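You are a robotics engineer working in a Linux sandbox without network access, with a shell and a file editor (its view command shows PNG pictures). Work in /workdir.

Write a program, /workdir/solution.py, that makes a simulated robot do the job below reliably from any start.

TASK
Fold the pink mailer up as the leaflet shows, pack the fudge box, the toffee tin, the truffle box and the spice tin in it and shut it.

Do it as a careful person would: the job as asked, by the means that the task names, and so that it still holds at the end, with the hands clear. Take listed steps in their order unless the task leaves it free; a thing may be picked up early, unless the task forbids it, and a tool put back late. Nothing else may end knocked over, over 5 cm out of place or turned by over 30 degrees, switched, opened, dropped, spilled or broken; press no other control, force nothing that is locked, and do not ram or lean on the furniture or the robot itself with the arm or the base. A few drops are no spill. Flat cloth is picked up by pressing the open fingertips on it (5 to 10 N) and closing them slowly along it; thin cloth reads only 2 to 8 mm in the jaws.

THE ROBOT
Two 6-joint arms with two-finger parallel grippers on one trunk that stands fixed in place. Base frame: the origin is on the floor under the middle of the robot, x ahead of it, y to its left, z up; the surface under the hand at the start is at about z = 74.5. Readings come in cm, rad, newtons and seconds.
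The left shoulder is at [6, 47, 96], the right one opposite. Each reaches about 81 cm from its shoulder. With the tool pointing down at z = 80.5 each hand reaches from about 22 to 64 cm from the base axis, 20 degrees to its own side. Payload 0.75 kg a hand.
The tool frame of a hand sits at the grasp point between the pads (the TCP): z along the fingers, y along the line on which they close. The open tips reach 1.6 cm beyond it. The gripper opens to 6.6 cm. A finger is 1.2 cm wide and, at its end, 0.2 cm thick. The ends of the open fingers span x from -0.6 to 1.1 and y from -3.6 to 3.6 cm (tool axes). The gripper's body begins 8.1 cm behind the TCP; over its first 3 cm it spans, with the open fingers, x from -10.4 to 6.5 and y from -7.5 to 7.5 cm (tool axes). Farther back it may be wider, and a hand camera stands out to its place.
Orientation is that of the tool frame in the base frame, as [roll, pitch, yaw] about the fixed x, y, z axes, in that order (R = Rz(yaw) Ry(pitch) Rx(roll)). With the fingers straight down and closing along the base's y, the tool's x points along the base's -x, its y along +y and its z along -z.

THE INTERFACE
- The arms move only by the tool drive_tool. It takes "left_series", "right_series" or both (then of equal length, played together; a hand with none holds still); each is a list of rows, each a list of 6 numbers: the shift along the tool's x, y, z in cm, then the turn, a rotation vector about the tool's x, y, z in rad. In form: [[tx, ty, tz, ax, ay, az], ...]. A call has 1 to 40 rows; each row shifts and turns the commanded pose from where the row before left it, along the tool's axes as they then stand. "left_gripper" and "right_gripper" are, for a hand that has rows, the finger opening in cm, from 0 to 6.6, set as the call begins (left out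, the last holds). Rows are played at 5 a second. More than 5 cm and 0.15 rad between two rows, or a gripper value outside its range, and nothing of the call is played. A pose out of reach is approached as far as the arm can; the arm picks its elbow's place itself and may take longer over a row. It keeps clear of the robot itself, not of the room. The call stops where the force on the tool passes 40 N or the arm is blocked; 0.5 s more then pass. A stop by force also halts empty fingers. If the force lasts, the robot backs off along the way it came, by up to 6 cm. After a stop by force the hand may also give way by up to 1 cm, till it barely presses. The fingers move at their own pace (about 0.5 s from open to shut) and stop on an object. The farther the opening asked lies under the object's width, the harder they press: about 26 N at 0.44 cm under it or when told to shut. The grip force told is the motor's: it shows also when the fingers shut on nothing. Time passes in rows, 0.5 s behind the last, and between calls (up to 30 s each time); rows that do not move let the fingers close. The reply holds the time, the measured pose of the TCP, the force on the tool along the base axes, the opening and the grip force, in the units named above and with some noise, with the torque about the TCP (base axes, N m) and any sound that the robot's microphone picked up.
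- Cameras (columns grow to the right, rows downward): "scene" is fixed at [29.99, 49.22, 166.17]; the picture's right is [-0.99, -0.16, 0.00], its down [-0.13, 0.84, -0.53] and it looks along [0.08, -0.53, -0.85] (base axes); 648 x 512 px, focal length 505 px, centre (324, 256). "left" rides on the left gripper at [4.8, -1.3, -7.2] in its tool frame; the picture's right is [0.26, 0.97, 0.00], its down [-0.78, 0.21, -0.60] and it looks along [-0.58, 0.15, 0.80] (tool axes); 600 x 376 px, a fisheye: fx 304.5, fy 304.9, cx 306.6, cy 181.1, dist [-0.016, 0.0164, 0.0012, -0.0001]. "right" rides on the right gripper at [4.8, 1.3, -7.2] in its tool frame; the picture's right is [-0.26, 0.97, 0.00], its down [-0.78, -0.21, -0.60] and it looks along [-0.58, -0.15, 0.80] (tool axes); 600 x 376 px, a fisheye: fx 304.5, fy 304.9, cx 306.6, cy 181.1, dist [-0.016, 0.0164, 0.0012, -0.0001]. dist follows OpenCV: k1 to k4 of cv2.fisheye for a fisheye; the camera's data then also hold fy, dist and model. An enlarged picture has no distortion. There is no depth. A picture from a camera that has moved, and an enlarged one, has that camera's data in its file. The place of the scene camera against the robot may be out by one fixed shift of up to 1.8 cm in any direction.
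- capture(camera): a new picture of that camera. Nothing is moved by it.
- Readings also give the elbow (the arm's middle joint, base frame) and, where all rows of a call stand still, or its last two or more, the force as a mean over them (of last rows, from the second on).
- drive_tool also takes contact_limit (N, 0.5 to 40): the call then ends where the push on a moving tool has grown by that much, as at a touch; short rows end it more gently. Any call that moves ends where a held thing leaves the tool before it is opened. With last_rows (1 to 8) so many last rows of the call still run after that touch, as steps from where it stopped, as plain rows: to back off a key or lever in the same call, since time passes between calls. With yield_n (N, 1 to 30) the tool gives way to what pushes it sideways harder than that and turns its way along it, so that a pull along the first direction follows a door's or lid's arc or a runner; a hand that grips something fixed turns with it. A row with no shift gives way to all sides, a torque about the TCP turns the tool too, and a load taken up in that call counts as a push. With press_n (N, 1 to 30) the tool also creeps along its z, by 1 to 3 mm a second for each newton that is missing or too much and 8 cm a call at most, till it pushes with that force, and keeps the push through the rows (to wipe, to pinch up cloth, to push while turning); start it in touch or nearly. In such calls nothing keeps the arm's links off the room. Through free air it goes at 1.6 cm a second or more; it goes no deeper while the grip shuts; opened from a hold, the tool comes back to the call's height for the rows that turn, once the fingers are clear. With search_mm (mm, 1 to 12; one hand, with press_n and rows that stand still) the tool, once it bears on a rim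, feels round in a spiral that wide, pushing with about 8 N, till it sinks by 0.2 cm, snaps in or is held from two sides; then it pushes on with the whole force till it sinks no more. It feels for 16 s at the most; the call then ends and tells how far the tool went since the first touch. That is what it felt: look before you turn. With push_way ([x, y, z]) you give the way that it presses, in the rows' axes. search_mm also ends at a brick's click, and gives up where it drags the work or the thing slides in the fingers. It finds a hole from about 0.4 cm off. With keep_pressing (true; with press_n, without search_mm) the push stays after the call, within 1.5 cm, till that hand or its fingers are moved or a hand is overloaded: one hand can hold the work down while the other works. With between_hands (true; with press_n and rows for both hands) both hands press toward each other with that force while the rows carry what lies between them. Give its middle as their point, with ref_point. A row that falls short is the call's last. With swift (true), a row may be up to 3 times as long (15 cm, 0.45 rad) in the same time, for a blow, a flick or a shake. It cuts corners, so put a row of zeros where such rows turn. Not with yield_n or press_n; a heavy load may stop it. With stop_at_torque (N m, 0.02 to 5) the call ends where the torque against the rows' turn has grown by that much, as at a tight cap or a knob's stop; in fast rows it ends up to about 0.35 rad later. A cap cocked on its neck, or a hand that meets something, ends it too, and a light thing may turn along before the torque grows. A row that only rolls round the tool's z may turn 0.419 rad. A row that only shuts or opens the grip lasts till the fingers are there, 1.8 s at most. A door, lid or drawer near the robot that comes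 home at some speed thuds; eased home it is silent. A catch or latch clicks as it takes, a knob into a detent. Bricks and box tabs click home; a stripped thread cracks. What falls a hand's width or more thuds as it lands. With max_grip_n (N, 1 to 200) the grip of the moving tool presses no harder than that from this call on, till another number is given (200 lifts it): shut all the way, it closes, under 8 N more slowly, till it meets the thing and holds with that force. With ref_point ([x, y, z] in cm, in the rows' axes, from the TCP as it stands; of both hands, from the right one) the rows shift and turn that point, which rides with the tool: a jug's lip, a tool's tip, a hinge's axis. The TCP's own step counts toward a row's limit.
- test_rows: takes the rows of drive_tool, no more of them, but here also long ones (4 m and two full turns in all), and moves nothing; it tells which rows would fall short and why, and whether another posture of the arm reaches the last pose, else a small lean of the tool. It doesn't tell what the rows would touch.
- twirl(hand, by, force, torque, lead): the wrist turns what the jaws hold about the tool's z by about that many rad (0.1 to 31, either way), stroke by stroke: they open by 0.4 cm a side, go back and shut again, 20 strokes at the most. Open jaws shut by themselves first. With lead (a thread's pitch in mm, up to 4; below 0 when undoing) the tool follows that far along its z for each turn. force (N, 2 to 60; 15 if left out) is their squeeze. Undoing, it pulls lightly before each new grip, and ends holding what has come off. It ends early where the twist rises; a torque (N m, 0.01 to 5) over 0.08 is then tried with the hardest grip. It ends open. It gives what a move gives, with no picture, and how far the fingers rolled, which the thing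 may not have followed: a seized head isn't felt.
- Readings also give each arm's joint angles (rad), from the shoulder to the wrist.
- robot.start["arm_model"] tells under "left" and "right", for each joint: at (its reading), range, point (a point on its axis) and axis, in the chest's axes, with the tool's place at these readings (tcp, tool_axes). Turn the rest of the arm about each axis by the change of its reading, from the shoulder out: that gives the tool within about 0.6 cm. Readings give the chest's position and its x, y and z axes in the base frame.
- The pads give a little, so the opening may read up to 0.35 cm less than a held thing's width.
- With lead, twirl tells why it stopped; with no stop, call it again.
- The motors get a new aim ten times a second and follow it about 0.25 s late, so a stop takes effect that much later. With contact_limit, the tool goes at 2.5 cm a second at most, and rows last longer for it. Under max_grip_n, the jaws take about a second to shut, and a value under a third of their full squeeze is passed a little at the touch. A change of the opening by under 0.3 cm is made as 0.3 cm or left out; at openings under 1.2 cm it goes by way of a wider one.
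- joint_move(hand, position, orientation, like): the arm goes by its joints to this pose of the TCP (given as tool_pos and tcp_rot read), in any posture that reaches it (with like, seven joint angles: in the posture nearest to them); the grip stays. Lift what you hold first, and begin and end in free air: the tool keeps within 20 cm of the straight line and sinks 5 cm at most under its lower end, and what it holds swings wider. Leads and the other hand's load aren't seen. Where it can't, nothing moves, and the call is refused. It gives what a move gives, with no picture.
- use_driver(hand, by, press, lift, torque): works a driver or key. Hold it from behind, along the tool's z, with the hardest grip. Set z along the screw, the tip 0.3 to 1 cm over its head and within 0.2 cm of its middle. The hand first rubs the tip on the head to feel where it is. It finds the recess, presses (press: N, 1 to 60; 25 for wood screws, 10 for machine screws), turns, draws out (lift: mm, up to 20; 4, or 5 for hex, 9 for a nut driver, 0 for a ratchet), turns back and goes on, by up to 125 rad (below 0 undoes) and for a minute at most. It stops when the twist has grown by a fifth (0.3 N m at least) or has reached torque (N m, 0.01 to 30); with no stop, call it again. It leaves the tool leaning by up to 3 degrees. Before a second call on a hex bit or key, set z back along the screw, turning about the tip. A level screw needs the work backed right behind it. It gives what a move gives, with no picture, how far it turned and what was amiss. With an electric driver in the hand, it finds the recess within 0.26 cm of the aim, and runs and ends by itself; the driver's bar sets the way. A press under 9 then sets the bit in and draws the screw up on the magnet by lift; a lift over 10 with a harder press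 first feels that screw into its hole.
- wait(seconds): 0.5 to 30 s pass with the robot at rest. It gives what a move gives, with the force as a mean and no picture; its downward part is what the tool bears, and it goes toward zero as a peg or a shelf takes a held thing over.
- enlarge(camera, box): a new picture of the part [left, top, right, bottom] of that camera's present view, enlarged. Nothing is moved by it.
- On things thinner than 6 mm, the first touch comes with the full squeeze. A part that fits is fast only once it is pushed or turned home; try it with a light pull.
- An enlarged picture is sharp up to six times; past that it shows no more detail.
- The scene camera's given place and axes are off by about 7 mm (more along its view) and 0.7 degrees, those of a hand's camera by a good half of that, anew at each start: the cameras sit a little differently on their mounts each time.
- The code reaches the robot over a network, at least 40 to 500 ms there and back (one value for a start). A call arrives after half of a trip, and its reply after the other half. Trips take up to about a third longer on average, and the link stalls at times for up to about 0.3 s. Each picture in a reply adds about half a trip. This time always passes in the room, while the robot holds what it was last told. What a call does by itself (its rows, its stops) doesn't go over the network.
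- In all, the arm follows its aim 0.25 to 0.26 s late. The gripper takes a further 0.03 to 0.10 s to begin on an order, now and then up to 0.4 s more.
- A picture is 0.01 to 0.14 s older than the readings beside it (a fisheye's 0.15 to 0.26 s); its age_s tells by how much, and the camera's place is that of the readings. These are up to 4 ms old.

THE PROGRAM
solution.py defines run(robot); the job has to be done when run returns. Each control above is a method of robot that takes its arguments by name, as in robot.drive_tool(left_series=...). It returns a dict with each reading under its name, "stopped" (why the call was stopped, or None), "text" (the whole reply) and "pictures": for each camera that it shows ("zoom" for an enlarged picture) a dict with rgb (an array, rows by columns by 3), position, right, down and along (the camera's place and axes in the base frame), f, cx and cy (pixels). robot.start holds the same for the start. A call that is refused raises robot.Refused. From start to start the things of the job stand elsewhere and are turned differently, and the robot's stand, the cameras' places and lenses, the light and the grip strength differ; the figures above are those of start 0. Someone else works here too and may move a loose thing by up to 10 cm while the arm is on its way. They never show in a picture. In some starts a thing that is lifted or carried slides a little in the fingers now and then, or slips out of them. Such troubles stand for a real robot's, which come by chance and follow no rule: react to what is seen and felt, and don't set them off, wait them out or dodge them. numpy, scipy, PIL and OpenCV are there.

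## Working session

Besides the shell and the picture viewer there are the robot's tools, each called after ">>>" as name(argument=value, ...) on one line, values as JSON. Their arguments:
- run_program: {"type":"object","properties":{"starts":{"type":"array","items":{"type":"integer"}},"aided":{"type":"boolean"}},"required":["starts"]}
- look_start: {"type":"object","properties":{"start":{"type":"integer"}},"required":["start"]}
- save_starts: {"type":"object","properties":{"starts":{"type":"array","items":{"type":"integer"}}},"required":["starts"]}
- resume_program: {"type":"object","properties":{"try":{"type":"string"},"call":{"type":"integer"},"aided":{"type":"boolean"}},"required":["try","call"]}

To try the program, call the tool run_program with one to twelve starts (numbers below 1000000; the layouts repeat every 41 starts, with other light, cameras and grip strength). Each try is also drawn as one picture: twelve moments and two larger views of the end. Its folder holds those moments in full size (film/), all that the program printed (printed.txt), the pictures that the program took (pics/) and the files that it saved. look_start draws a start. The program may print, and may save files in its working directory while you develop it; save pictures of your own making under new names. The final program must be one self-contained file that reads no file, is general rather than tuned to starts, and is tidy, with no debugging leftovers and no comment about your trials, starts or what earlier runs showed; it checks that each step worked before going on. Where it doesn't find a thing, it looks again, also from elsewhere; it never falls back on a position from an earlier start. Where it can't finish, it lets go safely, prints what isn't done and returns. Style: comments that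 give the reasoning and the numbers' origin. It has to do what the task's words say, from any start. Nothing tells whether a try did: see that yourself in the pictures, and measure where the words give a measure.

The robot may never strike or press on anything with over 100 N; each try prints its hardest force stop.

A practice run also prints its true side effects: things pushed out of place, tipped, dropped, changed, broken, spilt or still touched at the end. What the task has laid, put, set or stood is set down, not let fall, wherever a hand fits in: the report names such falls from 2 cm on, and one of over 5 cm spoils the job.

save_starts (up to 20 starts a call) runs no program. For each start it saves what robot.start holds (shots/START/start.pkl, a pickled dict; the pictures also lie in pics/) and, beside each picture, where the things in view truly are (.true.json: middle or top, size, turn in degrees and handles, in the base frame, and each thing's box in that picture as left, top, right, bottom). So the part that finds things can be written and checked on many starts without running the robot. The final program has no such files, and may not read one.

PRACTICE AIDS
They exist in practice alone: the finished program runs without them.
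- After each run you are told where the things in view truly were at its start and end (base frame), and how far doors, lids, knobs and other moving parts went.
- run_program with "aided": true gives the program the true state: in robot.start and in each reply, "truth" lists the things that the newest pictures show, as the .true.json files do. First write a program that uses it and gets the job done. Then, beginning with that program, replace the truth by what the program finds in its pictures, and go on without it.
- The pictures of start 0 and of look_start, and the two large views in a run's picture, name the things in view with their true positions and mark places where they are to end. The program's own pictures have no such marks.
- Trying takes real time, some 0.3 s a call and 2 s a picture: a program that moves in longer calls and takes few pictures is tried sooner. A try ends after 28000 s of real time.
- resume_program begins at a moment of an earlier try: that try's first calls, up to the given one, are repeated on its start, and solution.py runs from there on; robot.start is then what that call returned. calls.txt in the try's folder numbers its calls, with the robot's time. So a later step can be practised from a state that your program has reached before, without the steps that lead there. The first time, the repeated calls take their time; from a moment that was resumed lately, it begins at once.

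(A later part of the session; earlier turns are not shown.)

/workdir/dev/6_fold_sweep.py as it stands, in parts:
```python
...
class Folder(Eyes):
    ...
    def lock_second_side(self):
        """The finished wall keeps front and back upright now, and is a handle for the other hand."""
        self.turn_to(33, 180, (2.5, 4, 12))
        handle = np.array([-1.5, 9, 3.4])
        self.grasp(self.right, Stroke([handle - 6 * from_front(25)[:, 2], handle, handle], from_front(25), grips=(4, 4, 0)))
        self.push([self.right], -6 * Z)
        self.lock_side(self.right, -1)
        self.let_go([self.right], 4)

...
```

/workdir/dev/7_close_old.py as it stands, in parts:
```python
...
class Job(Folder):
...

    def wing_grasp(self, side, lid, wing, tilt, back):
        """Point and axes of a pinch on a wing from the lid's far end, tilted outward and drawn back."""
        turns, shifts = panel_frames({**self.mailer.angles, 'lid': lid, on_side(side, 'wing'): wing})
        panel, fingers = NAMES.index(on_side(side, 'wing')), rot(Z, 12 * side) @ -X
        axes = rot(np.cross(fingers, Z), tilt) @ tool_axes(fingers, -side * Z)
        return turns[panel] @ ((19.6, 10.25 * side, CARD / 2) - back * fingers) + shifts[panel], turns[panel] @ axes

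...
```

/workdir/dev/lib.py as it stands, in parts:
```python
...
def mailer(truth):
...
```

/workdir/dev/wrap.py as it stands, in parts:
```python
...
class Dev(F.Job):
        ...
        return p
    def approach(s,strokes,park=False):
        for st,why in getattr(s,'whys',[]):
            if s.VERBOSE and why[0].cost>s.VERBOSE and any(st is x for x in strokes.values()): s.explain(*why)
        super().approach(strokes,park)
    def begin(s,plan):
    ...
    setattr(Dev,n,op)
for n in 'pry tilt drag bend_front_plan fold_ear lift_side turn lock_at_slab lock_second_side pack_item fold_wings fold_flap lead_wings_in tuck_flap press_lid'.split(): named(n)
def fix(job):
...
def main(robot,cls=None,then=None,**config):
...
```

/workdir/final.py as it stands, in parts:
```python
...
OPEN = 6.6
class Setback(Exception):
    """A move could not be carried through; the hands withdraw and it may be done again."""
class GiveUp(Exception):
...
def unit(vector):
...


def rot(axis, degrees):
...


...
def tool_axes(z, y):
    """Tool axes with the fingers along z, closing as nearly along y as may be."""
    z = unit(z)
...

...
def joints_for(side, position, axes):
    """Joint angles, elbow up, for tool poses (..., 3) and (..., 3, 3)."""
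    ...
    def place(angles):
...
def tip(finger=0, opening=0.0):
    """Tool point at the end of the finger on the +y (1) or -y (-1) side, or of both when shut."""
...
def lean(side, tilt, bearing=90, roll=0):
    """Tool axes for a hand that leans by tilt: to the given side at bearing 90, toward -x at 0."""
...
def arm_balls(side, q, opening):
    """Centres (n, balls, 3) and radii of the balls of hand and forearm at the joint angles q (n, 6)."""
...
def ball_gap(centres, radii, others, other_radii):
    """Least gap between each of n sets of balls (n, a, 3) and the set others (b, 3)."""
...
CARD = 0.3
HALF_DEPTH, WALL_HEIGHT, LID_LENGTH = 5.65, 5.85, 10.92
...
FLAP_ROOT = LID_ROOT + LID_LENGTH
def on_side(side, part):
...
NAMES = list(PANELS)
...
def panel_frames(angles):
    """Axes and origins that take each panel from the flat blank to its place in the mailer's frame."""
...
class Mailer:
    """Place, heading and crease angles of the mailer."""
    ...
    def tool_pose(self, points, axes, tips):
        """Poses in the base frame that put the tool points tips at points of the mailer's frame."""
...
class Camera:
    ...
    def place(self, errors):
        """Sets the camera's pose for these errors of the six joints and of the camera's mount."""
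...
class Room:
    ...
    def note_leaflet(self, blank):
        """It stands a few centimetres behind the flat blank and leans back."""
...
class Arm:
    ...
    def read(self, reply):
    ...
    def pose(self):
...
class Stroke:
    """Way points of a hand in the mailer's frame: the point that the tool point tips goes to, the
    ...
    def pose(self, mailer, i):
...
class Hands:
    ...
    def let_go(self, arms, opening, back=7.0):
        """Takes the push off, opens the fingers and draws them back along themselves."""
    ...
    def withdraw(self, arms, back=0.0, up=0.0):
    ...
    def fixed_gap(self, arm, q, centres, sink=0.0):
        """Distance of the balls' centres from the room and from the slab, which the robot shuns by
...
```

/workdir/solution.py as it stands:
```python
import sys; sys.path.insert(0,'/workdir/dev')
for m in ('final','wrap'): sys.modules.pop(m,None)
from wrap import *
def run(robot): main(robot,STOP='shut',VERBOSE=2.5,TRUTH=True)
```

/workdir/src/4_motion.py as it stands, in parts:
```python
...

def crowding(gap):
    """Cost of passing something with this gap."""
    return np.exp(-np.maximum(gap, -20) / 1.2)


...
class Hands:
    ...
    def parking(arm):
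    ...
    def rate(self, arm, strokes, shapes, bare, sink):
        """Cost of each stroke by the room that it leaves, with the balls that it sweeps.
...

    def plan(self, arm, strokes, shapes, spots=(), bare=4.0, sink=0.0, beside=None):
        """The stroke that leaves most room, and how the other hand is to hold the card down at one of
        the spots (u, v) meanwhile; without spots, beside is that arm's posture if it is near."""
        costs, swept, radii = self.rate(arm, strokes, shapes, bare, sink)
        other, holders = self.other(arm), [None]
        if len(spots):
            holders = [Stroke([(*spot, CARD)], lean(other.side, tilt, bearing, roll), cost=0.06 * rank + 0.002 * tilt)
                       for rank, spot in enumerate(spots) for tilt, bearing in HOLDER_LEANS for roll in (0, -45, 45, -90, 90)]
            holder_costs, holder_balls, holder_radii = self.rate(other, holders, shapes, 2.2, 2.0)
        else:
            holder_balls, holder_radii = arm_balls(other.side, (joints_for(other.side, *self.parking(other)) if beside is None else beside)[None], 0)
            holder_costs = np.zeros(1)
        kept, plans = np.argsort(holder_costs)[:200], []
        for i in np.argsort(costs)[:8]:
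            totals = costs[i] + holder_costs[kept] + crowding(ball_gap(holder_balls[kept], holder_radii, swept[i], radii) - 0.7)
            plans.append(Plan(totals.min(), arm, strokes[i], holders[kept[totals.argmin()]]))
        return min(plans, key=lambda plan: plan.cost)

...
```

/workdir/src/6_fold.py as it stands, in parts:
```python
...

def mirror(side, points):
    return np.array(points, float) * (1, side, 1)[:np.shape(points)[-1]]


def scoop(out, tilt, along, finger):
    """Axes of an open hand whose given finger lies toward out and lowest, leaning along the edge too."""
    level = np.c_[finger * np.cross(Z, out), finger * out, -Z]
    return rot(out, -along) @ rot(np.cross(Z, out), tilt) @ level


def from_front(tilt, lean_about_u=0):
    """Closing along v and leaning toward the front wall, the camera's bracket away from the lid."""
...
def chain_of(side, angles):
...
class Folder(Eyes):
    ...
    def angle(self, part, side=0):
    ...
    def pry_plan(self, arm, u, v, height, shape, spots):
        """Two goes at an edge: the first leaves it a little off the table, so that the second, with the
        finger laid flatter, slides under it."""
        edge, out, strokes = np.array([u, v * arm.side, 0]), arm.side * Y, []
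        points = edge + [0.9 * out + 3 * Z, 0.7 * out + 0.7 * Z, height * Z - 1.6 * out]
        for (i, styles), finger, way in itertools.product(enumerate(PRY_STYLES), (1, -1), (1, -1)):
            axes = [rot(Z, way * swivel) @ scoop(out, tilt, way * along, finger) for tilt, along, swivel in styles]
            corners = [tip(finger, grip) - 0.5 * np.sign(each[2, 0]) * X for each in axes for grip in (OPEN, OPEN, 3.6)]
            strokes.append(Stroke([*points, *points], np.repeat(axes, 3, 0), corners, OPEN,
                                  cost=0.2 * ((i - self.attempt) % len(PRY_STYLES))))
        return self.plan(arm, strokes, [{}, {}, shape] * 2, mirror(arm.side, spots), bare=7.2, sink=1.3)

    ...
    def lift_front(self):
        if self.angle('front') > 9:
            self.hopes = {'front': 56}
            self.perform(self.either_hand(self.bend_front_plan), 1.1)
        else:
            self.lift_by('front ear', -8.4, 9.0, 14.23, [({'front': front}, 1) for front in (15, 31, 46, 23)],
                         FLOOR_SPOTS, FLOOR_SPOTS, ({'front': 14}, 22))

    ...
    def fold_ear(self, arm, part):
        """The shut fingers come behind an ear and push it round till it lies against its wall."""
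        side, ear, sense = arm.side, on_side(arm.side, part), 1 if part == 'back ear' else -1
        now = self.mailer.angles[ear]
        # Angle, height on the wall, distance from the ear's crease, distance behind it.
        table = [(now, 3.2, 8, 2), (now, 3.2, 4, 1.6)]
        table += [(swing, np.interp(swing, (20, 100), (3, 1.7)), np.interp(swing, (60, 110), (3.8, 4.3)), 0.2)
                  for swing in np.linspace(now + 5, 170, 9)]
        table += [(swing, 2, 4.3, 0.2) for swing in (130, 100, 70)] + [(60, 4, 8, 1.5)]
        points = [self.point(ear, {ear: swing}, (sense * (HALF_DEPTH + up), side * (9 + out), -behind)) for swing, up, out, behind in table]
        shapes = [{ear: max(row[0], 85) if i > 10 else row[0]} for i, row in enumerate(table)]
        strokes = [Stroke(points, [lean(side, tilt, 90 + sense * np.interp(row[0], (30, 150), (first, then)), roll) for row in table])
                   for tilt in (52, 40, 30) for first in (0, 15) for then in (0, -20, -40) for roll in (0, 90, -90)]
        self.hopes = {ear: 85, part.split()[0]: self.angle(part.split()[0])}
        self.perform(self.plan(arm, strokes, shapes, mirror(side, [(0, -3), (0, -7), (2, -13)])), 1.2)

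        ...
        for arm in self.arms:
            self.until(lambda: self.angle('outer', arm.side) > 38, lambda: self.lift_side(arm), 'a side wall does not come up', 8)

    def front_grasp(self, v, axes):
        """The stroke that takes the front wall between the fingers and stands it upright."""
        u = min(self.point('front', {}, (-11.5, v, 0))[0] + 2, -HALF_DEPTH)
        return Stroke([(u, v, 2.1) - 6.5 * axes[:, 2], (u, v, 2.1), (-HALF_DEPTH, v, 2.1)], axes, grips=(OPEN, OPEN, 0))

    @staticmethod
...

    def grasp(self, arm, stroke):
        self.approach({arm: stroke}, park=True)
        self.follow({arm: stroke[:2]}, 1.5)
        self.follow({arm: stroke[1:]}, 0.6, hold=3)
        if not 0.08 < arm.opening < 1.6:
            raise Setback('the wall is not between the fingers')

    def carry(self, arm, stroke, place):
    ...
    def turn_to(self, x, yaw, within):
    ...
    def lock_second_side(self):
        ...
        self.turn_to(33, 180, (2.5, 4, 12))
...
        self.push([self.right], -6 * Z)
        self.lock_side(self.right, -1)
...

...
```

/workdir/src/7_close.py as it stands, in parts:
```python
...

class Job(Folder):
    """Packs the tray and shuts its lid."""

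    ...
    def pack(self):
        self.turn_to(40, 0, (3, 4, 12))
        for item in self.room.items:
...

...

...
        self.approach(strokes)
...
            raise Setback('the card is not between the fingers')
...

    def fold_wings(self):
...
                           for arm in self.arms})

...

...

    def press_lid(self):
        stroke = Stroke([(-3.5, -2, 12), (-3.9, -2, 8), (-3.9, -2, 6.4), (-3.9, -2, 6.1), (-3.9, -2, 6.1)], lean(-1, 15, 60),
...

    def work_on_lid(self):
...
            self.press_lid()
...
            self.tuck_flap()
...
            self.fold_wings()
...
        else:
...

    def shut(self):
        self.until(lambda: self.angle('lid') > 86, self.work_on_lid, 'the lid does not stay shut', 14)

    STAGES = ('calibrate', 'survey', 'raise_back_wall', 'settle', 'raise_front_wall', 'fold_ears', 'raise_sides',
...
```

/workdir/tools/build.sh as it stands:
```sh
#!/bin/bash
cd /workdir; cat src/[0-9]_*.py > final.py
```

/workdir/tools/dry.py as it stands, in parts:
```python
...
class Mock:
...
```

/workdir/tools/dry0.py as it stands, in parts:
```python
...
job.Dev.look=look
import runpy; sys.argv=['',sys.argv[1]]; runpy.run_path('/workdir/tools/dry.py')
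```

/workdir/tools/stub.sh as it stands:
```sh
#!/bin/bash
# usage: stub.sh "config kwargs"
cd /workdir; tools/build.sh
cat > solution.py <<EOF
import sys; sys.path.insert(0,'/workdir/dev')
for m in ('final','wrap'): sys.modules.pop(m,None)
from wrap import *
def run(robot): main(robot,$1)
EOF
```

```bash
cd /workdir; cp src/7_close.py dev/7_close_old.py
python3 - <<'EOF'
import re
s=open('/workdir/src/7_close.py').read()
a=s.index('    def wing_grasp('); b=s.index('    def press_lid(')
new='''    def end_pinch(self, panel, point, shapes, swivel, tilt=0, opening=4.0):
        """The stroke that pinches a wing or the flap from the lid's far end, takes it through the shapes and
        leaves it; the fingers are swivelled in the card's plane and, in the end, tilted out of it."""
        fingers, index, poses = rot(Z, swivel) @ -X, NAMES.index(panel), []
        for shape, back in zip([{}] * 3 + shapes + shapes[-1:] * 2, [6] + [0] * (len(shapes) + 3) + [6]):
            turns, shifts = panel_frames({**self.mailer.angles, **shape})
            axes = rot(np.cross(fingers, Z), tilt * min(shape.get(panel, 0) / 90, 1) ** 2) @ tool_axes(fingers, -np.sign(point[1]) * Z)
            poses.append((turns[index] @ (np.array([*point, CARD / 2]) - back * fingers) + shifts[index], turns[index] @ axes))
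        return Stroke(*zip(*poses), grips=[opening] * 2 + [0] * (len(shapes) + 1) + [3] * 2)

    def bend_pinched(self, strokes):
        self.approach(strokes)
        self.follow({arm: stroke[:3] for arm, stroke in strokes.items()}, 1.2, hold=2)
        if min(arm.opening for arm in strokes) < 0.08:
            raise Setback('the card is not between the fingers')
        self.follow({arm: stroke[2:] for arm, stroke in strokes.items()})

    def fold_wings(self):
        """Both hands pinch the wings of the upright lid and, for want of room, overbend them by turns."""
        now = np.array([self.angle('wing', 1), self.angle('wing', -1), self.angle('lid')])
        course = np.r_[np.linspace(now, (60, 60, 0), 5)[1:], np.linspace((60, 60, 0), (125, 55, 0), 5)[1:],
                       np.linspace((125, 55, 0), (55, 125, 0), 5)[1:], np.linspace((55, 125, 0), (66, 66, 0), 5)[1:]]
        shapes = [dict(zip(('left wing', 'right wing', 'lid'), row)) for row in course]
        self.hopes = {'left wing': 62, 'right wing': 62, 'lid': 0}
        self.bend_pinched({arm: self.end_pinch(on_side(arm.side, 'wing'), (19.4, 10.3 * arm.side), shapes, 12 * arm.side, 8)
                           for arm in self.arms})

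    def fold_flap(self, course, rest):
        """The right hand takes the flap through the course of lid and flap angles, while the left one keeps
        the light tray from sliding or tipping. The lid leans back to keep the hand above the tray."""
        course = np.array([(self.angle('lid'), self.angle('flap')), *course], float)
        shapes = [dict(zip(('lid', 'flap'), row)) for a, b in zip(course, course[1:]) for row in np.linspace(a, b, 4)[1:]]
        hold = self.pinch((-HALF_DEPTH, 3.5, 3.5), lean(1, 38, 90, 90), 3.5)
        strokes = [self.end_pinch('flap', (FLAP_ROOT + 2.6, v), shapes, swivel) for v in (-1, 0.01) for swivel in range(-30, 31, 10)]
        plan = self.plan(self.right, strokes, [{}] * 3 + shapes + shapes[-1:] * 2, bare=9, beside=joints_for(1, *hold.pose(self.mailer, -1)))
        self.hopes = {'lid': -5, 'flap': rest}
        self.grasp(self.left, hold)
        self.bend_pinched({self.right: plan.stroke})
        self.let_go([self.left], 3.5)

    def corner_block(self, side, table, lean_at_first):
        """The stroke of a half-open hand that sits astride a corner of the lid, one finger on the wing."""
        grip, depth, wing, rows = 3.4, 2.1, on_side(side, 'wing'), []
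        for lid, fold, out, up, squeeze, push in table:
            normal, along = rot(Y, -lid) @ X, rot(Y, -lid) @ Z
            across = unit(depth * normal - side * np.sqrt(grip ** 2 - depth ** 2) * Y)
            slope = np.interp(lid, (-10, 80), (lean_at_first, 78))
            axes = tool_axes(rot(across, side * slope) @ -along, across)
            point = self.point(wing, {'lid': lid, wing: fold}, (19.5, 10.35 * side, 0)) + out * side * Y + up * normal
            rows.append((point, axes, tip(-1, grip), grip, -squeeze * side * Y - push * normal))
        return Stroke(*zip(*rows))

    def lead_wings_in(self):
        """The hands squeeze the wings in and carry the lid down. It goes well beyond the angle at which the
        wings are inside, so as not to spring back out, and is eased up again."""
        lid, wing = self.angle('lid'), min(self.angle('wing', 1), self.angle('wing', -1))
        # Lid, wing, distance out and up from there, push inward and downward.
        table = [(lid, wing, 2, 3, 0, 0), (lid, wing, 1, 0.8, 0, 0), (lid, (wing + 90) / 2, 0, 0.3, 1, 0), (lid, 90, 0, 0, 5, 0)]
        table += [(swing, 90, 0, 0, 5, 1.5) for swing in np.linspace(lid + 2, max(lid + 4, 58), 8)]
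        table += [(62, 90, 0, 0, 0, 2), (64, 90, 1.6, 0, 0, 2), (72, 90, 1.6, 0, 0, 3), (81, 90, 1.6, 0, 0, 4),
                  (70, 90, 1.6, 0, 0, 1), (58, 90, 1.6, 0, 0, 0), (46, 90, 1.6, 0, 0, 0), (46, 90, 2.5, 3, 0, 0)]
        self.hopes = {'lid': 50, 'left wing': 88, 'right wing': 88}
        strokes = {arm: self.corner_block(arm.side, table, 30) for arm in self.arms}
        self.approach(strokes)
        self.follow(strokes, 0.6)

    def tuck_flap(self):
        """The right hand's front finger folds the flap under, and its rear one takes the lid down till the
        flap is inside, while the left hand's fingers behind the back wall keep the tray in place."""
        lid, flap = max(self.angle('lid'), 50), self.angle('flap')
        # Lid, flap, distance from the flap's crease, lean, opening and push.
        table = [(lid, flap - 35, 4.2, 12, OPEN, 0), (lid, flap - 5, 4.2, 15, OPEN, 0), (lid, 85, 4.1, 20, OPEN, 1), (lid + 1, 100, 4, 22, OPEN, 3),
                 (lid + 2, 110, 3.8, 25, OPEN, 4), (lid + 2, 110, 3.8, 25, 4.6, 4), (66, 110, 3.6, 24, 4.6, 4),
                 (75, 104, 2, 12, 4.6, 2), (86, 88, 0.2, 0, 4.6, 0)]
        lids, flaps, along, tilts, grips, pushes = np.array(table, float).T
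        inward = pushes[:, None] * np.array([rot(Y, -swing) @ -X for swing in lids + flaps])
        stroke = Stroke([self.point('flap', {'lid': a, 'flap': b}, (FLAP_ROOT + d, -2.5, -0.1)) for a, b, d in zip(lids, flaps, along)],
                        [lean(-1, tilt, 0) for tilt in tilts], [tip(-np.sign(lean(-1, 0, 0)[0, 1]), grip) for grip in grips], grips, inward)
        stops = [Stroke([(6.8, 1.5, 3.5)], lean(1, tilt, bearing, roll), cost=0.01 * (abs(tilt - 55) + abs(bearing - 112)))
                 for tilt in (48, 55, 62) for bearing in (104, 112, 120) for roll in (0, 180)]
        stop = self.plan(self.left, stops, [{}], beside=joints_for(-1, *stroke.pose(self.mailer, 4))).stroke
        point, axes = stop.points[0], stop.axes[0]
        arrival = Stroke([point + 2 * X - 3 * axes[:, 2], point + 2 * X, point], axes)
        self.hopes = {'lid': 71, 'flap': 103}
        self.approach({self.left: arrival, self.right: stroke})
        self.follow({self.left: arrival}, 0.8)
        self.follow({self.right: stroke, self.left: Stroke([point] * len(table), axes, loads=-np.outer(inward[:, 0].clip(0), X))}, 1)
        self.withdraw([self.right], up=5)
        self.follow({self.left: arrival[::-1]})

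'''
s=s[:a]+new+s[b:]
a=s.index('    def work_on_lid('); b=s.index('    def shut(')
s=s[:a]+'''    def work_on_lid(self):
        lid, flap, wing = self.angle('lid'), self.angle('flap'), min(self.angle('wing', 1), self.angle('wing', -1))
        if lid > 60 and flap > 88:
            self.press_lid()
        elif lid > 42 and flap > 45:
            self.tuck_flap()
        elif wing < 40 and flap > 25:       # it is in the way of the fingers on the wings
            self.fold_flap([(-10, 30), (-10, -20), (-5, 0)], 0)
        elif wing < 40:
            self.fold_wings()
        elif flap < 50:
            self.fold_flap([(-25, 60), (-48, 132), (-25, 85), (-5, 66)], 64)
        else:
            self.lead_wings_in()

'''+s[b:]
open('/workdir/src/7_close.py','w').write(s)
s=open('/workdir/src/6_fold.py').read()
s=s.replace('''    def grasp(self, arm, stroke):''','''    @staticmethod
    def pinch(point, axes, opening):
        return Stroke([point - 6 * axes[:, 2], point, point], axes, grips=(opening, opening, 0))

    def grasp(self, arm, stroke):''')
s=s.replace('''        handle = np.array([-1.5, 9, 3.4])
        self.grasp(self.right, Stroke([handle - 6 * from_front(25)[:, 2], handle, handle], from_front(25), grips=(4, 4, 0)))
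''','''        self.grasp(self.right, self.pinch((-1.5, 9, 3.4), from_front(25), 4))
''')
open('/workdir/src/6_fold.py','w').write(s)
s=open('/workdir/dev/wrap.py').read()
s=s.replace("fold_wings crease_flap press_wings_in tuck_flap","fold_wings fold_flap lead_wings_in tuck_flap")
open('/workdir/dev/wrap.py','w').write(s)
EOF
tools/build.sh
cat > dev/lidtest.py <<'EOF'
import sys; sys.path.insert(0,'/workdir/tools'); sys.argv=sys.argv[:1]+sys.argv[1:]; A=sys.argv[1:]; sys.argv=sys.argv[:1]
from dry import *
def report(job,strokes,shapes=None):
    Q={a:F.joints_for(a.side,*job.mailer.tool_pose(st.points,st.axes,st.tips)) for a,st in strokes.items()}
    for a,q in Q.items():
        m=np.minimum(q-F.JOINT_LOW,F.JOINT_HIGH-q); c,r=F.arm_balls(a.side,q,strokes[a].grips[0])
        print('   ',a.name,'joint',m.min().round(2),'j',m.min(0).argmin()+1,'@',m.min(1).argmin(),'fixed',(job.fixed_gap(a,q,c)-r).min().round(1),'step',np.abs(np.diff(q,axis=0)).max().round(2))
    if len(Q)==2:
        l,r=(F.arm_balls(a.side,Q[a],0) for a in job.arms); print('    apart',np.array([F.ball_gap(l[0][i:i+1],l[1],r[0][i],r[1])[0] for i in range(len(l[0]))]))
class E(D):
    def follow(s,strokes,*a,**k):
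        print('  follow',[len(x.points) for x in strokes.values()]); report(s,strokes); return super().follow(strokes,*a,**k)
def then(job):
    ang={'front':90,'back':90,'lid':-3}
    for sd in(1,-1): ang.update(F.chain_of(sd,(90,91,89))); ang[F.on_side(sd,'back ear')]=ang[F.on_side(sd,'front ear')]=90
    job.mailer=Mailer(*map(float,A),ang); job.room.note_leaflet(Mailer(23,0,0)); job.shut()
main(Mock(5),E,then=then,DRY=True,VERBOSE=0.1)
EOF
tools/py dev/lidtest.py 40 0 0
```

```text
  follow [3, 3]
    left joint 0.56 j 2 @ 1 fixed 11.6 step 0.16
    right joint 0.56 j 2 @ 1 fixed 11.6 step 0.16
    apart [5.2 2.7 2.7]
  follow [19, 19]
    left joint 0.56 j 2 @ 0 fixed 11.6 step 0.37
    right joint 0.56 j 2 @ 0 fixed 11.6 step 0.37
    apart [2.7 2.6 3.3 4.8 6.5 5.6 5.  4.4 4.9 3.  3.3 3.  4.9 4.2 4.5 5.1 5.6 5.6 6.6]
fold_wings 0:   follow [2]
    left joint 0.36 j 5 @ 1 fixed 9.0 step 0.17
  follow [2]
    left joint 0.36 j 5 @ 0 fixed 9.0 step 0.0
    ? right card -0.5@8/42 fixed 10.2@8/0 joint 1.1@6/5 other -1.5@9/0 None
  follow [3]
    right joint 0.55 j 2 @ 1 fixed 14.7 step 0.11
  follow [15]
    right joint 0.09 j 5 @ 4 fixed 10.2 step 1.35
fold_flap 1 r7.4:    at ['work_on_lid', 'op', 'lead_wings_in', 'approach', 'approach', 'travel', 'travel']
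lead_wings_in 2: Trying again: no free way
  follow [3]
    left joint 0.07 j 2 @ 1 fixed 0.7 step 0.16
  follow [9, 9]
    right joint 0.13 j 6 @ 6 fixed 10.2 step 0.26
    left joint 0.15 j 2 @ 0 fixed 2.4 step 0.0
    apart [11.9 11.6 11.  10.5 10.3 10.8  9.8  8.   6.4]
  follow [3]
    left joint 0.07 j 2 @ 1 fixed 0.7 step 0.16
tuck_flap 3 l0.7:   follow [5]
    right joint 0.58 j 2 @ 3 fixed 13.3 step 0.11
press_lid 4: 
```

```bash
cd /workdir; python3 - <<'EOF'
s=open('/workdir/src/4_motion.py').read()
a=s.index('    def plan(self, arm'); b=s.index('        kept, plans = ')
s=s[:a]+'''    def plan(self, arm, strokes, shapes, holders=(), bare=4.0, sink=0.0, beside=None):
        """The stroke that leaves most room, with that one of the other hand's holders (strokes of one way
        point) that suits it best; without holders, beside is that arm's posture if it is near."""
        costs, swept, radii = self.rate(arm, strokes, shapes, bare, sink)
        other = self.other(arm)
        if holders:
            holder_costs, holder_balls, holder_radii = self.rate(other, holders, shapes, 2.2, 2.0)
        else:
            beside = joints_for(other.side, *self.parking(other)) if beside is None else beside
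            holders, holder_costs, (holder_balls, holder_radii) = [None], np.zeros(1), arm_balls(other.side, beside[None], 0)
'''+s[b:]
s=s.replace('''def crowding(gap):''','''def pressers(side, spots):
    """The ways in which the other hand can hold the card down for the hand of this side; the spots (u, v)
    are given for the left hand, the best first."""
    return [Stroke([(u, side * v, CARD)], lean(-side, tilt, bearing, roll), cost=0.06 * rank + 0.002 * tilt)
            for rank, (u, v) in enumerate(spots) for tilt, bearing in HOLDER_LEANS for roll in (0, -45, 45, -90, 90)]


def crowding(gap):''')
open('/workdir/src/4_motion.py','w').write(s)
s=open('/workdir/src/6_fold.py').read()
s=s.replace("mirror(arm.side, ","pressers(arm.side, ").replace("mirror(side, ","pressers(side, ")
a=s.index('def pressers(side, points)'); b=s.index('def scoop(')
s=s[:a]+s[b:]
open('/workdir/src/6_fold.py','w').write(s)
s=open('/workdir/src/7_close.py').read()
s=s.replace('''        hold = self.pinch((-HALF_DEPTH, 3.5, 3.5), lean(1, 38, 90, 90), 3.5)
''','''        holds = [Stroke([(-HALF_DEPTH, 3.3, 3.5)], lean(1, tilt, 90, roll)) for tilt in (30, 38, 46) for roll in (90, -90)]
''').replace("bare=9, beside=joints_for(1, *hold.pose(self.mailer, -1)))","holds, bare=9)").replace("self.grasp(self.left, hold)","self.grasp(self.left, self.pinch(plan.holder.points[0], plan.holder.axes[0], 3.5))")
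s=s.replace("for v in (-1, 0.01) for swivel","for v in (-4, -2, -0.01) for swivel")
open('/workdir/src/7_close.py','w').write(s)
EOF
grep -n "pressers\|mirror(" src/*.py | cut -c1-150; tools/build.sh
cat >> dev/lidtest.py <<'EOF'
EOF
python3 - <<'EOF'
s=open('/workdir/dev/lidtest.py').read()
s=s.replace("def then(job):","""    def approach(s,strokes,park=False):
        try: return super().approach(strokes,park)
        except F.Setback: report(s,strokes); [print(st.axes[0],st.points[0]) for st in strokes.values()]; raise
def then(job):""")
open('/workdir/dev/lidtest.py','w').write(s)
EOF
tools/py dev/lidtest.py 40 0 0 | sed -n '9,40p'
```

```text
src/4_motion.py:92:def pressers(side, spots):
src/6_fold.py:90:        return self.plan(arm, strokes, [{}, {}, shape] * 2, pressers(arm.side, spots), bare=7.2, sink=1.3)
src/6_fold.py:148:        return self.plan(arm, strokes, [{}] * 3 + shapes, pressers(side, spots), bare=6)
src/6_fold.py:242:        return self.plan(arm, strokes, shapes, pressers(arm.side, [(3, -3), (3, -7)]), bare=7.2)
src/6_fold.py:269:        self.perform(self.plan(arm, strokes, shapes, pressers(side, [(0, -3), (0, -7), (2, -13)])), 1.2)
src/6_fold.py:294:        self.perform(self.plan(arm, strokes, [chain_of(side, row[2:]) for row in table], pressers(side, [(0, -3), (0, -6), (-3, -3),
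fold_wings 0:   follow [2]
    left joint 0.42 j 5 @ 1 fixed 8.5 step 0.17
  follow [2]
    left joint 0.42 j 5 @ 0 fixed 8.5 step 0.0
    ? right card 0.6@8/37 fixed 10.2@8/0 joint 3.4@6/5 other 2.4@8/0 hold [-5.7  3.3  3.5] [1.4]
  follow [3]
    right joint 0.5 j 3 @ 0 fixed 15.2 step 0.14
  follow [15]
    right joint 0.29 j 5 @ 4 fixed 10.2 step 0.88
fold_flap 1 r2.0:     left joint -0.65 j 2 @ 15 fixed -4.0 step 0.65
    right joint -0.65 j 2 @ 15 fixed -4.0 step 0.68
    apart [-1.7 -3.7 -6.6 -6.5 -6.1 -6.1 -5.5 -6.4 -7.5 -6.3 -5.5 -5.3 -5.6 -6.8 -6.8 -5.1 -7.6 -7.  -7.4 -6.1]
[[ 0.7  0.6  0.3]
 [ 0.5 -0.8  0.3]
 [ 0.5 -0.1 -0.9]] [ 7.5 11.3 13.9]
[[-0.7  0.6  0.3]
 [ 0.5  0.8 -0.3]
 [-0.5 -0.1 -0.9]] [  7.5 -11.3  13.9]
   at ['work_on_lid', 'op', 'lead_wings_in', 'approach', 'approach', 'approach', 'travel', 'travel']
lead_wings_in 2: Trying again: no free way
  follow [3]
    left joint 0.07 j 2 @ 1 fixed 0.7 step 0.16
  follow [9, 9]
    right joint 0.13 j 6 @ 6 fixed 10.2 step 0.26
    left joint 0.15 j 2 @ 0 fixed 2.4 step 0.0
    apart [11.9 11.6 11.  10.5 10.3 10.8  9.8  8.   6.4]
  follow [3]
    left joint 0.07 j 2 @ 1 fixed 0.7 step 0.16
tuck_flap 3 l0.7:   follow [5]
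    right joint 0.58 j 2 @ 3 fixed 13.3 step 0.11
press_lid 4: 
```

```bash
cd /workdir; sed -i 's/axes = tool_axes(rot(across, side \* slope) @ -along, across)/axes = tool_axes(rot(across, -side * slope) @ -along, -side * across)/; s/rows.append((point, axes, tip(-1, grip), grip/rows.append((point, axes, tip(side, grip), grip/' src/7_close.py; tools/build.sh; tools/py dev/lidtest.py 40 0 0 | sed -n '16,24p';  tools/py dev/lidtest.py 36 0 0 | sed -n '9,40p'
```

```text
  follow [15]
    right joint 0.29 j 5 @ 4 fixed 10.2 step 0.88
fold_flap 1 r2.0:     left joint -0.15 j 3 @ 0 fixed 2.0 step 0.39
    right joint -0.15 j 3 @ 0 fixed 2.0 step 0.39
    apart [14.1 10.9  8.   6.9  7.1  7.9  8.8  9.5 10.2 10.9 11.4 11.9 12.1 15.4 15.8 16.1 15.7 15.1 14.4 16.2]
[[-0.6 -0.6 -0.5]
 [-0.5  0.8 -0.3]
 [ 0.6  0.1 -0.8]] [ 7.5 11.3 13.9]
[[-0.6  0.6 -0.5]
fold_wings 0:   follow [2]
    left joint 0.38 j 5 @ 1 fixed 4.8 step 0.18
  follow [2]
    left joint 0.38 j 5 @ 0 fixed 4.8 step 0.0
    ? right card 0.6@8/37 fixed 8.7@8/46 joint 4.0@6/5 other 2.4@8/0 hold [-5.7  3.3  3.5] [1.4]
  follow [3]
    right joint 0.67 j 2 @ 1 fixed 18.6 step 0.14
  follow [15]
    right joint 0.33 j 5 @ 4 fixed 8.7 step 0.88
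fold_flap 1 r2.0:   follow [20, 20]
    left joint 0.27 j 2 @ 0 fixed 4.6 step 0.33
    right joint 0.27 j 2 @ 0 fixed 4.6 step 0.33
    apart [12.9 10.9  7.9  6.9  7.1  7.9  8.8  9.5 10.2 10.9 11.4 11.9 12.1 15.4 15.8 16.1 15.7 15.1 14.4 16.2]
lead_wings_in 2:   follow [3]
    left joint 0.22 j 2 @ 1 fixed 1.0 step 0.12
  follow [9, 9]
    right joint 0.03 j 6 @ 6 fixed 7.6 step 0.27
    left joint 0.28 j 2 @ 0 fixed 2.8 step 0.0
    apart [10.9 10.5  9.9  9.3  9.3  9.7  8.7  6.7  5. ]
  follow [3]
    left joint 0.22 j 2 @ 1 fixed 1.0 step 0.12
tuck_flap 3 l0.4:   follow [5]
    right joint 0.61 j 5 @ 3 fixed 10.0 step 0.11
press_lid 4: 
```

```bash
cd /workdir; python3 - <<'EOF'
s=open('/workdir/src/7_close.py').read()
a=s.index('        lids, flaps, along, tilts'); b=s.index('        arrival = Stroke(')
s=s[:a]+'''        lids, flaps, along, tilts, grips, pushes = np.array(table, float).T
        shapes = [{'lid': a, 'flap': b} for a, b in zip(lids, flaps)]
        points = [self.point('flap', shape, (FLAP_ROOT + d, -2.5, -0.1)) for shape, d in zip(shapes, along)]
        inward = pushes[:, None] * np.array([rot(Y, -swing) @ -X for swing in lids + flaps])
        strokes = [Stroke(points, [lean(-1, tilt, 0, roll) for tilt in tilts], [tip(finger, grip) for grip in grips], grips, inward)
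                   for roll, finger in ((0, -1), (180, 1))]
        stops = [Stroke([(6.8, 1.5, 3.5)], lean(1, tilt, bearing, roll), cost=0.01 * (abs(tilt - 55) + abs(bearing - 112)))
                 for tilt in (48, 55, 62) for bearing in (104, 112, 120) for roll in (0, 180)]
        _, _, stroke, stop = self.plan(self.right, strokes, shapes, stops, bare=9)
        point, axes = stop.points[0], stop.axes[0]
'''+s[b:]
s=s.replace("self.turn_to(40, 0, (3, 4, 12))","self.turn_to(*PACKING_PLACE)")
s=s.replace('''class Job(Folder):''','''PACKING_PLACE = 36.5, 0, (2, 4, 10)     # x, yaw and leeway: both hands reach the lid and keep off the slab


class Job(Folder):''')
s=s.replace('''    def shut(self):
''','''    def shut(self):
        self.turn_to(*PACKING_PLACE)
''')
s=s.replace("self.corner_block(arm.side, table, 30)","self.corner_block(arm.side, table)").replace("def corner_block(self, side, table, lean_at_first):","def corner_block(self, side, table):").replace("(lean_at_first, 78)","(20, 78)")
open('/workdir/src/7_close.py','w').write(s)
s=open('/workdir/src/6_fold.py').read()
s=s.replace('''        return Stroke([(u, v, 2.1) - 6.5 * axes[:, 2], (u, v, 2.1), (-HALF_DEPTH, v, 2.1)], axes, grips=(OPEN, OPEN, 0))''','''        w = 3.4 if any(item.packed for item in self.room.items) else 2.1
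        return Stroke([(u, v, w) - 6.5 * axes[:, 2], (u, v, w), (-HALF_DEPTH, v, w)], axes, grips=(OPEN, OPEN, 0))''')
open('/workdir/src/6_fold.py','w').write(s)
EOF
tools/build.sh; tools/py -c "
import sys; sys.path.insert(0,'/workdir'); import final as F; print(F.lean(-1,0,0))"; tools/py dev/lidtest.py 38.5 3 8 | sed -n '13,40p'; grep -n "" runs/124_start5/printed.txt | sed -n '1,14p' | cut -c1-150
```

```text
[[-1.11022302e-16  1.00000000e+00  0.00000000e+00]
 [ 1.00000000e+00  1.11022302e-16  0.00000000e+00]
 [ 0.00000000e+00  0.00000000e+00 -1.00000000e+00]]
fold_wings 0:   follow [2]
    left joint 0.38 j 5 @ 1 fixed 5.2 step 0.18
  follow [2]
    left joint 0.38 j 5 @ 0 fixed 5.2 step 0.0
    ? right card 0.6@8/37 fixed 9.0@8/46 joint 3.9@6/5 other 2.4@8/0 hold [-5.7  3.3  3.5] [1.4]
  follow [3]
    right joint 0.65 j 2 @ 1 fixed 18.2 step 0.14
  follow [15]
    right joint 0.33 j 5 @ 4 fixed 9.0 step 0.89
fold_flap 1 r2.0:   follow [20, 20]
    left joint 0.29 j 5 @ 15 fixed 6.0 step 0.33
    right joint 0.29 j 5 @ 15 fixed 6.0 step 0.33
    apart [11.   9.   6.   5.   5.2  6.4  7.4  8.5  9.4 10.3 11.  11.7 12.  15.3 15.7 16.1 15.6 14.9 13.9 15.7]
lead_wings_in 2:     ? right card 4.3@5/19 fixed 7.9@6/30 joint 5.7@8/2 other 4.6@8/0 hold [6.8 1.5 3.5] [0.6]
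  follow [3]
    left joint 0.21 j 2 @ 1 fixed 0.6 step 0.12
  follow [9, 9]
    right joint 0.48 j 2 @ 8 fixed 7.9 step 0.26
    left joint 0.27 j 2 @ 0 fixed 2.3 step 0.0
    apart [10.6 10.2  9.6  9.1  8.8  9.4  8.4  6.4  4.6]
  follow [3]
    left joint 0.21 j 2 @ 1 fixed 0.6 step 0.12
tuck_flap 3 r0.6:   follow [5]
    right joint 0.61 j 5 @ 3 fixed 10.4 step 0.11
press_lid 4: 1:resumed 324 0.015 lock_sides [32.8,-0.3,185] front=89 back=90 LO=89 LT=92 LI=87 LB=90 LF=90 LW=2 RO=89 RT=90 RI=89 RB=90 RF=90
2:turn 0:  333 t781 [39.8,0.7,361]  | 0.68  
3:pack_item 0:  347 t817 [39.8,0.8,361]  | 0.61  
4:pack_item 0:  362 t864 [39.8,0.8,361]  | 0.65  VIS LF=98/90
5:pack_item 0:  376 t901 [39.8,0.8,361]  | 0.64  
6:pack_item 0:  391 t946 [39.8,0.8,361]  | 0.66  
7:     393 follow l[ 5.8 10.2 14.3]g3.0 r[  5.9 -10.4  14.2]g3.0 [39.8,0.8,361] 
8:     394 follow l[ 5.7 10.1 14.2]g0.2 r[  5.9 -10.3  14.1]g0.2 [39.8,0.7,361] 
9:     396 follow l[-1.6  7.8 10. ]g0.3 r[-1.5 -7.9  9.6]g0.3 [40.4,0.7,362] LW=92 RW=92
10:     397 follow l[-10.2   8.   16.9]g2.5 r[-10.1  -8.1  16.7]g2.5 [40.3,0.8,363] lid=29 LW=82 RW=82
11:fold_wings 0:  401 t979 [40.3,0.8,363] lid=23 LW=52 RW=67 | 0.63  VIS RB=99/90 RF=95/90
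12:     404 follow l[ 0.6  9.5 12.7]g3.0 r[ 0.3 -8.9 12.8]g3.0 [40.3,0.8,363] 
13:     405 follow l[ 0.6  9.4 12.7]g0.2 r[ 0.4 -8.7 12.8]g0.2 [40.4,0.8,363] 
14:   NOTE 406 ['left hand out of reach, approached as far as the arm can: row 23 (row 23: the arm would meet the rob', 'right hand out of reach, appr
```

```bash
cd /workdir; tools/stub.sh "VERBOSE=2.5,LOOKS=7,TRUTH=True,PEEK=('work_on_lid',),CAM='scene'"
```

```text
(no output)
```

>>> resume_program(try="124_start5", call=391, aided=true)

```text
start 5: the program ran to its end; ended at 1094 s after 73 calls; force stops 0; side effects: none; picture: runs/126_start5/film.png
truly, at the start (base frame, cm): pink mailer middle [33.4, -2.4, 74.6], turned -93.0 degrees; fudge box middle [41.5, 40.4, 76.3], turned 143.0 degrees; pink mailer inside top [33.8, -2.4, 74.8], turned -93.0 degrees; toffee tin middle [35.6, 33.6, 76.3], turned 132.0 degrees; truffle box middle [34.4, -45.9, 76.3], turned 6.0 degrees; spice tin middle [34.0, -36.9, 76.3], turned -5.0 degrees; pink mailer left outer wall middle [34.2, 9.8, 74.6], turned to -0.0 degrees (shut 90.0, open 0.0); pink mailer left wall top middle [34.4, 13.1, 74.6], turned to 0.0 degrees (shut 90.0, open 0.0); pink mailer left inner wall middle [34.6, 16.2, 74.6], turned to 0.0 degrees (shut 90.0, open 0.0); pink mailer left front ear middle [25.7, 9.6, 74.6], turned to -0.0 degrees (shut 90.0, open 0.0); pink mailer left back ear middle [42.5, 8.6, 74.6], turned to 0.0 degrees (shut 90.0, open 0.0); pink mailer right inner wall middle [32.3, -21.0, 74.6], turned to 0.0 degrees (shut 90.0, open 0.0); pink mailer right wall top middle [32.5, -17.8, 74.6], turned to 0.0 degrees (shut 90.0, open 0.0); pink mailer front wall middle [24.9, -1.9, 74.6], turned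 to 0.0 degrees (shut 90.0, open 0.0); pink mailer back wall middle [42.0, -2.9, 74.6], turned to -0.0 degrees (shut 90.0, open 0.0); pink mailer right outer wall middle [32.7, -14.6, 74.6], turned to -0.0 degrees (shut 90.0, open 0.0)
truly, at the end (base frame, cm): pink mailer middle [37.3, 0.2, 74.6], turned -86.0 degrees; fudge box middle [36.0, 6.0, 75.8], turned 5.0 degrees; pink mailer inside top [37.7, 0.2, 74.8], turned -86.0 degrees; toffee tin middle [40.2, 0.5, 75.8], turned -119.0 degrees; truffle box middle [38.0, -5.5, 75.8], turned -174.0 degrees; spice tin middle [35.3, -0.7, 75.8], turned -90.0 degrees; pink mailer left wall top middle [36.8, 9.2, 80.4], turned to 91.9 degrees (shut 90.0, open 0.0); pink mailer left front ear middle [33.6, 9.0, 77.4], turned to 89.5 degrees (shut 90.0, open 0.0); pink mailer left lid wing middle [41.5, 9.9, 86.3], turned to 55.0 degrees (shut 90.0, open 0.0); pink mailer left outer wall middle [36.7, 9.5, 77.6], turned to 89.5 degrees (shut 90.0, open 0.0); pink mailer front wall middle [31.7, -0.2, 77.5], turned to 89.3 degrees (shut 90.0, open 0.0); pink mailer left inner wall middle [36.8, 8.8, 77.6], turned to 87.4 degrees (shut 90.0, open 0.0); pink mailer left back ear middle [39.9, 9.4, 77.4], turned to 89.5 degrees (shut 90.0, open 0.0); pink mailer right wall top middle [37.9, -8.8, 80.5], turned to 90.4 degrees (shut 90.0, open 0.0); pink mailer right inner wall middle [37.9, -8.5, 77.6], turned to 88.8 degrees (shut 90.0, open 0.0); pink mailer right outer wall middle [37.9, -9.2, 77.6], turned to 89.5 degrees (shut 90.0, open 0.0)
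truly, parts that move: pink mailer left outer wall turns from 90 (shut) to 0 (open) degrees: -0 at the start, -0 to 90.4 on the way, 89.5 at the end; pink mailer left wall top turns from 90 (shut) to 0 (open) degrees: 0 at the start, 0 to 92.1 on the way, 91.9 at the end; pink mailer left inner wall turns from 90 (shut) to 0 (open) degrees: 0 at the start, 0 to 87.5 on the way, 87.4 at the end; pink mailer left front ear turns from 90 (shut) to 0 (open) degrees: -0 at the start, -0 to 90 on the way, 89.5 at the end; pink mailer left back ear turns from 90 (shut) to 0 (open) degrees: 0 at the start, 0 to 90 on the way, 89.5 at the end; pink mailer right inner wall turns from 90 (shut) to 0 (open) degrees: 0 at the start, 0 to 88.8 on the way, 88.8 at the end; pink mailer right wall top turns from 90 (shut) to 0 (open) degrees: 0 at the start, 0 to 90.5 on the way, 90.4 at the end; pink mailer front wall turns from 90 (shut) to 0 (open) degrees: 0 at the start, 0 to 90 on the way, 89.3 at the end
resumed 391 0.029 shut [40.0,0.6,361] front=91 back=88 LO=87 LT=93 LI=85 LB=90 LF=91 RO=89 RT=90 RI=89 RB=92 RF=90
turn 0:  402 t972 [36.8,0.4,362]  | 0.68  
     406 follow l[ 5.6 10.2 14.1]g4.0 r[  5.8 -10.5  13.7]g4.0 [36.8,0.4,362] 
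     408 follow l[ 5.5 10.3 14. ]g0.2 r[  5.7 -10.5  13.6]g0.2 [36.9,0.3,362] 
     411 follow l[ 4.   8.9 14.1]g0.2 r[ 3.9 -9.1 13.9]g0.2 [37.0,-0.1,364 TILT1] lid=-2 flap=-2 LW=64 RW=67
     413 follow l[ 3.   9.6 19.2]g3.0 r[ 3.3 -9.8 19.4]g3.0 [37.0,0.1,364] lid=-1 flap=-1 LW=58 RW=60
fold_wings 0:  416 t1005 [37.0,0.1,364] LW=58 RW=60 | 0.64  
     419 follow l[-5.6  2.9  4.2]g3.5 [37.1,0.1,363] front=90 LI=88
     421 follow l[-5.5  2.8  4.1]g0.2 [37.2,0.2,364] front=90 LI=88
     424 follow r[ 6.2 -4.1 19.3]g4.0 [37.2,0.2,364] front=89 flap=-1 LI=88 RW=60
     426 follow r[ 6.2 -4.1 19.1]g0.2 [37.2,0.1,364] front=89 LI=87 RW=60
     428 follow r[ 4.6 -3.9 18. ]g0.2 [37.3,0.2,364] front=89 lid=-5 flap=66 LI=87
     430 follow r[-0.4 -6.1 20.5]g3.0 [37.3,0.2,364] front=89 flap=61 LI=87
     432 let_go l[-5.6  2.7  4.1]g3.5 [37.3,0.2,364] front=89 flap=61 LI=87
fold_flap 1 r1.6:  436 t1043 [37.3,0.2,364] lid=-11 flap=61 | 0.63  
lead_wings_in 2: Trying again: a pose is out of reach
 443 t1055 [37.3,0.2,364]  | 0.64  
lead_wings_in 3: Trying again: a pose is out of reach
 450 t1068 [37.3,0.2,364]  | 0.66  VIS LF=95/90
lead_wings_in 4: Trying again: a pose is out of reach
 457 t1081 [37.3,0.2,364]  | 0.69  
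lead_wings_in 5: Trying again: a pose is out of reach
 464 t1093 [37.3,0.2,364]  | 0.68
```

```bash
cd /workdir; python3 - <<'EOF'
s=open('/workdir/src/7_close.py').read()
s=s.replace("def corner_block(self, side, table):","def corner_block(self, side, table, first_slope):").replace("(20, 78)","(first_slope, 78)")
s=s.replace("        return Stroke(*zip(*rows))\n","        return Stroke(*zip(*rows), cost=0.01 * abs(first_slope - 25))\n")
s=s.replace('''        strokes = {arm: self.corner_block(arm.side, table) for arm in self.arms}
''','''        shapes = [{'lid': row[0], 'left wing': row[1], 'right wing': row[1]} for row in table]
        strokes = {arm: self.plan(arm, [self.corner_block(arm.side, table, slope) for slope in (4, 11, 18, 25)], shapes, bare=9).stroke
                   for arm in self.arms}
''')
s=s.replace("(-25, 85), (-5, 66)], 64)","(-25, 85), (16, 60)], 61)").replace("self.hopes = {'lid': -5, 'flap': rest}","self.hopes = {'lid': 0, 'flap': rest}")
s=s.replace("{'left wing': 62, 'right wing': 62, 'lid': 0}","{'left wing': 59, 'right wing': 59, 'lid': 0}")
open('/workdir/src/7_close.py','w').write(s)
EOF
tools/build.sh; tools/py dev/lidtest.py 38.5 3 8 | sed -n '13,24p'; tools/stub.sh "VERBOSE=2.5,LOOKS=5,TRUTH=True,PEEK=('work_on_lid',),CAM='scene'"
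```

```text
fold_wings 0:   follow [2]
    left joint 0.38 j 5 @ 1 fixed 5.2 step 0.18
  follow [2]
    left joint 0.38 j 5 @ 0 fixed 5.2 step 0.0
    ? right card 0.6@8/37 fixed 6.3@16/37 joint 3.9@6/5 other 2.4@8/0 hold [-5.7  3.3  3.5] [2.]
  follow [3]
    right joint 0.65 j 2 @ 1 fixed 18.2 step 0.14
  follow [15]
    right joint 0.33 j 5 @ 4 fixed 6.3 step 0.89
fold_flap 1 r2.6:   follow [20, 20]
    left joint 0.29 j 5 @ 15 fixed 6.1 step 0.33
    right joint 0.29 j 5 @ 15 fixed 6.1 step 0.33
```

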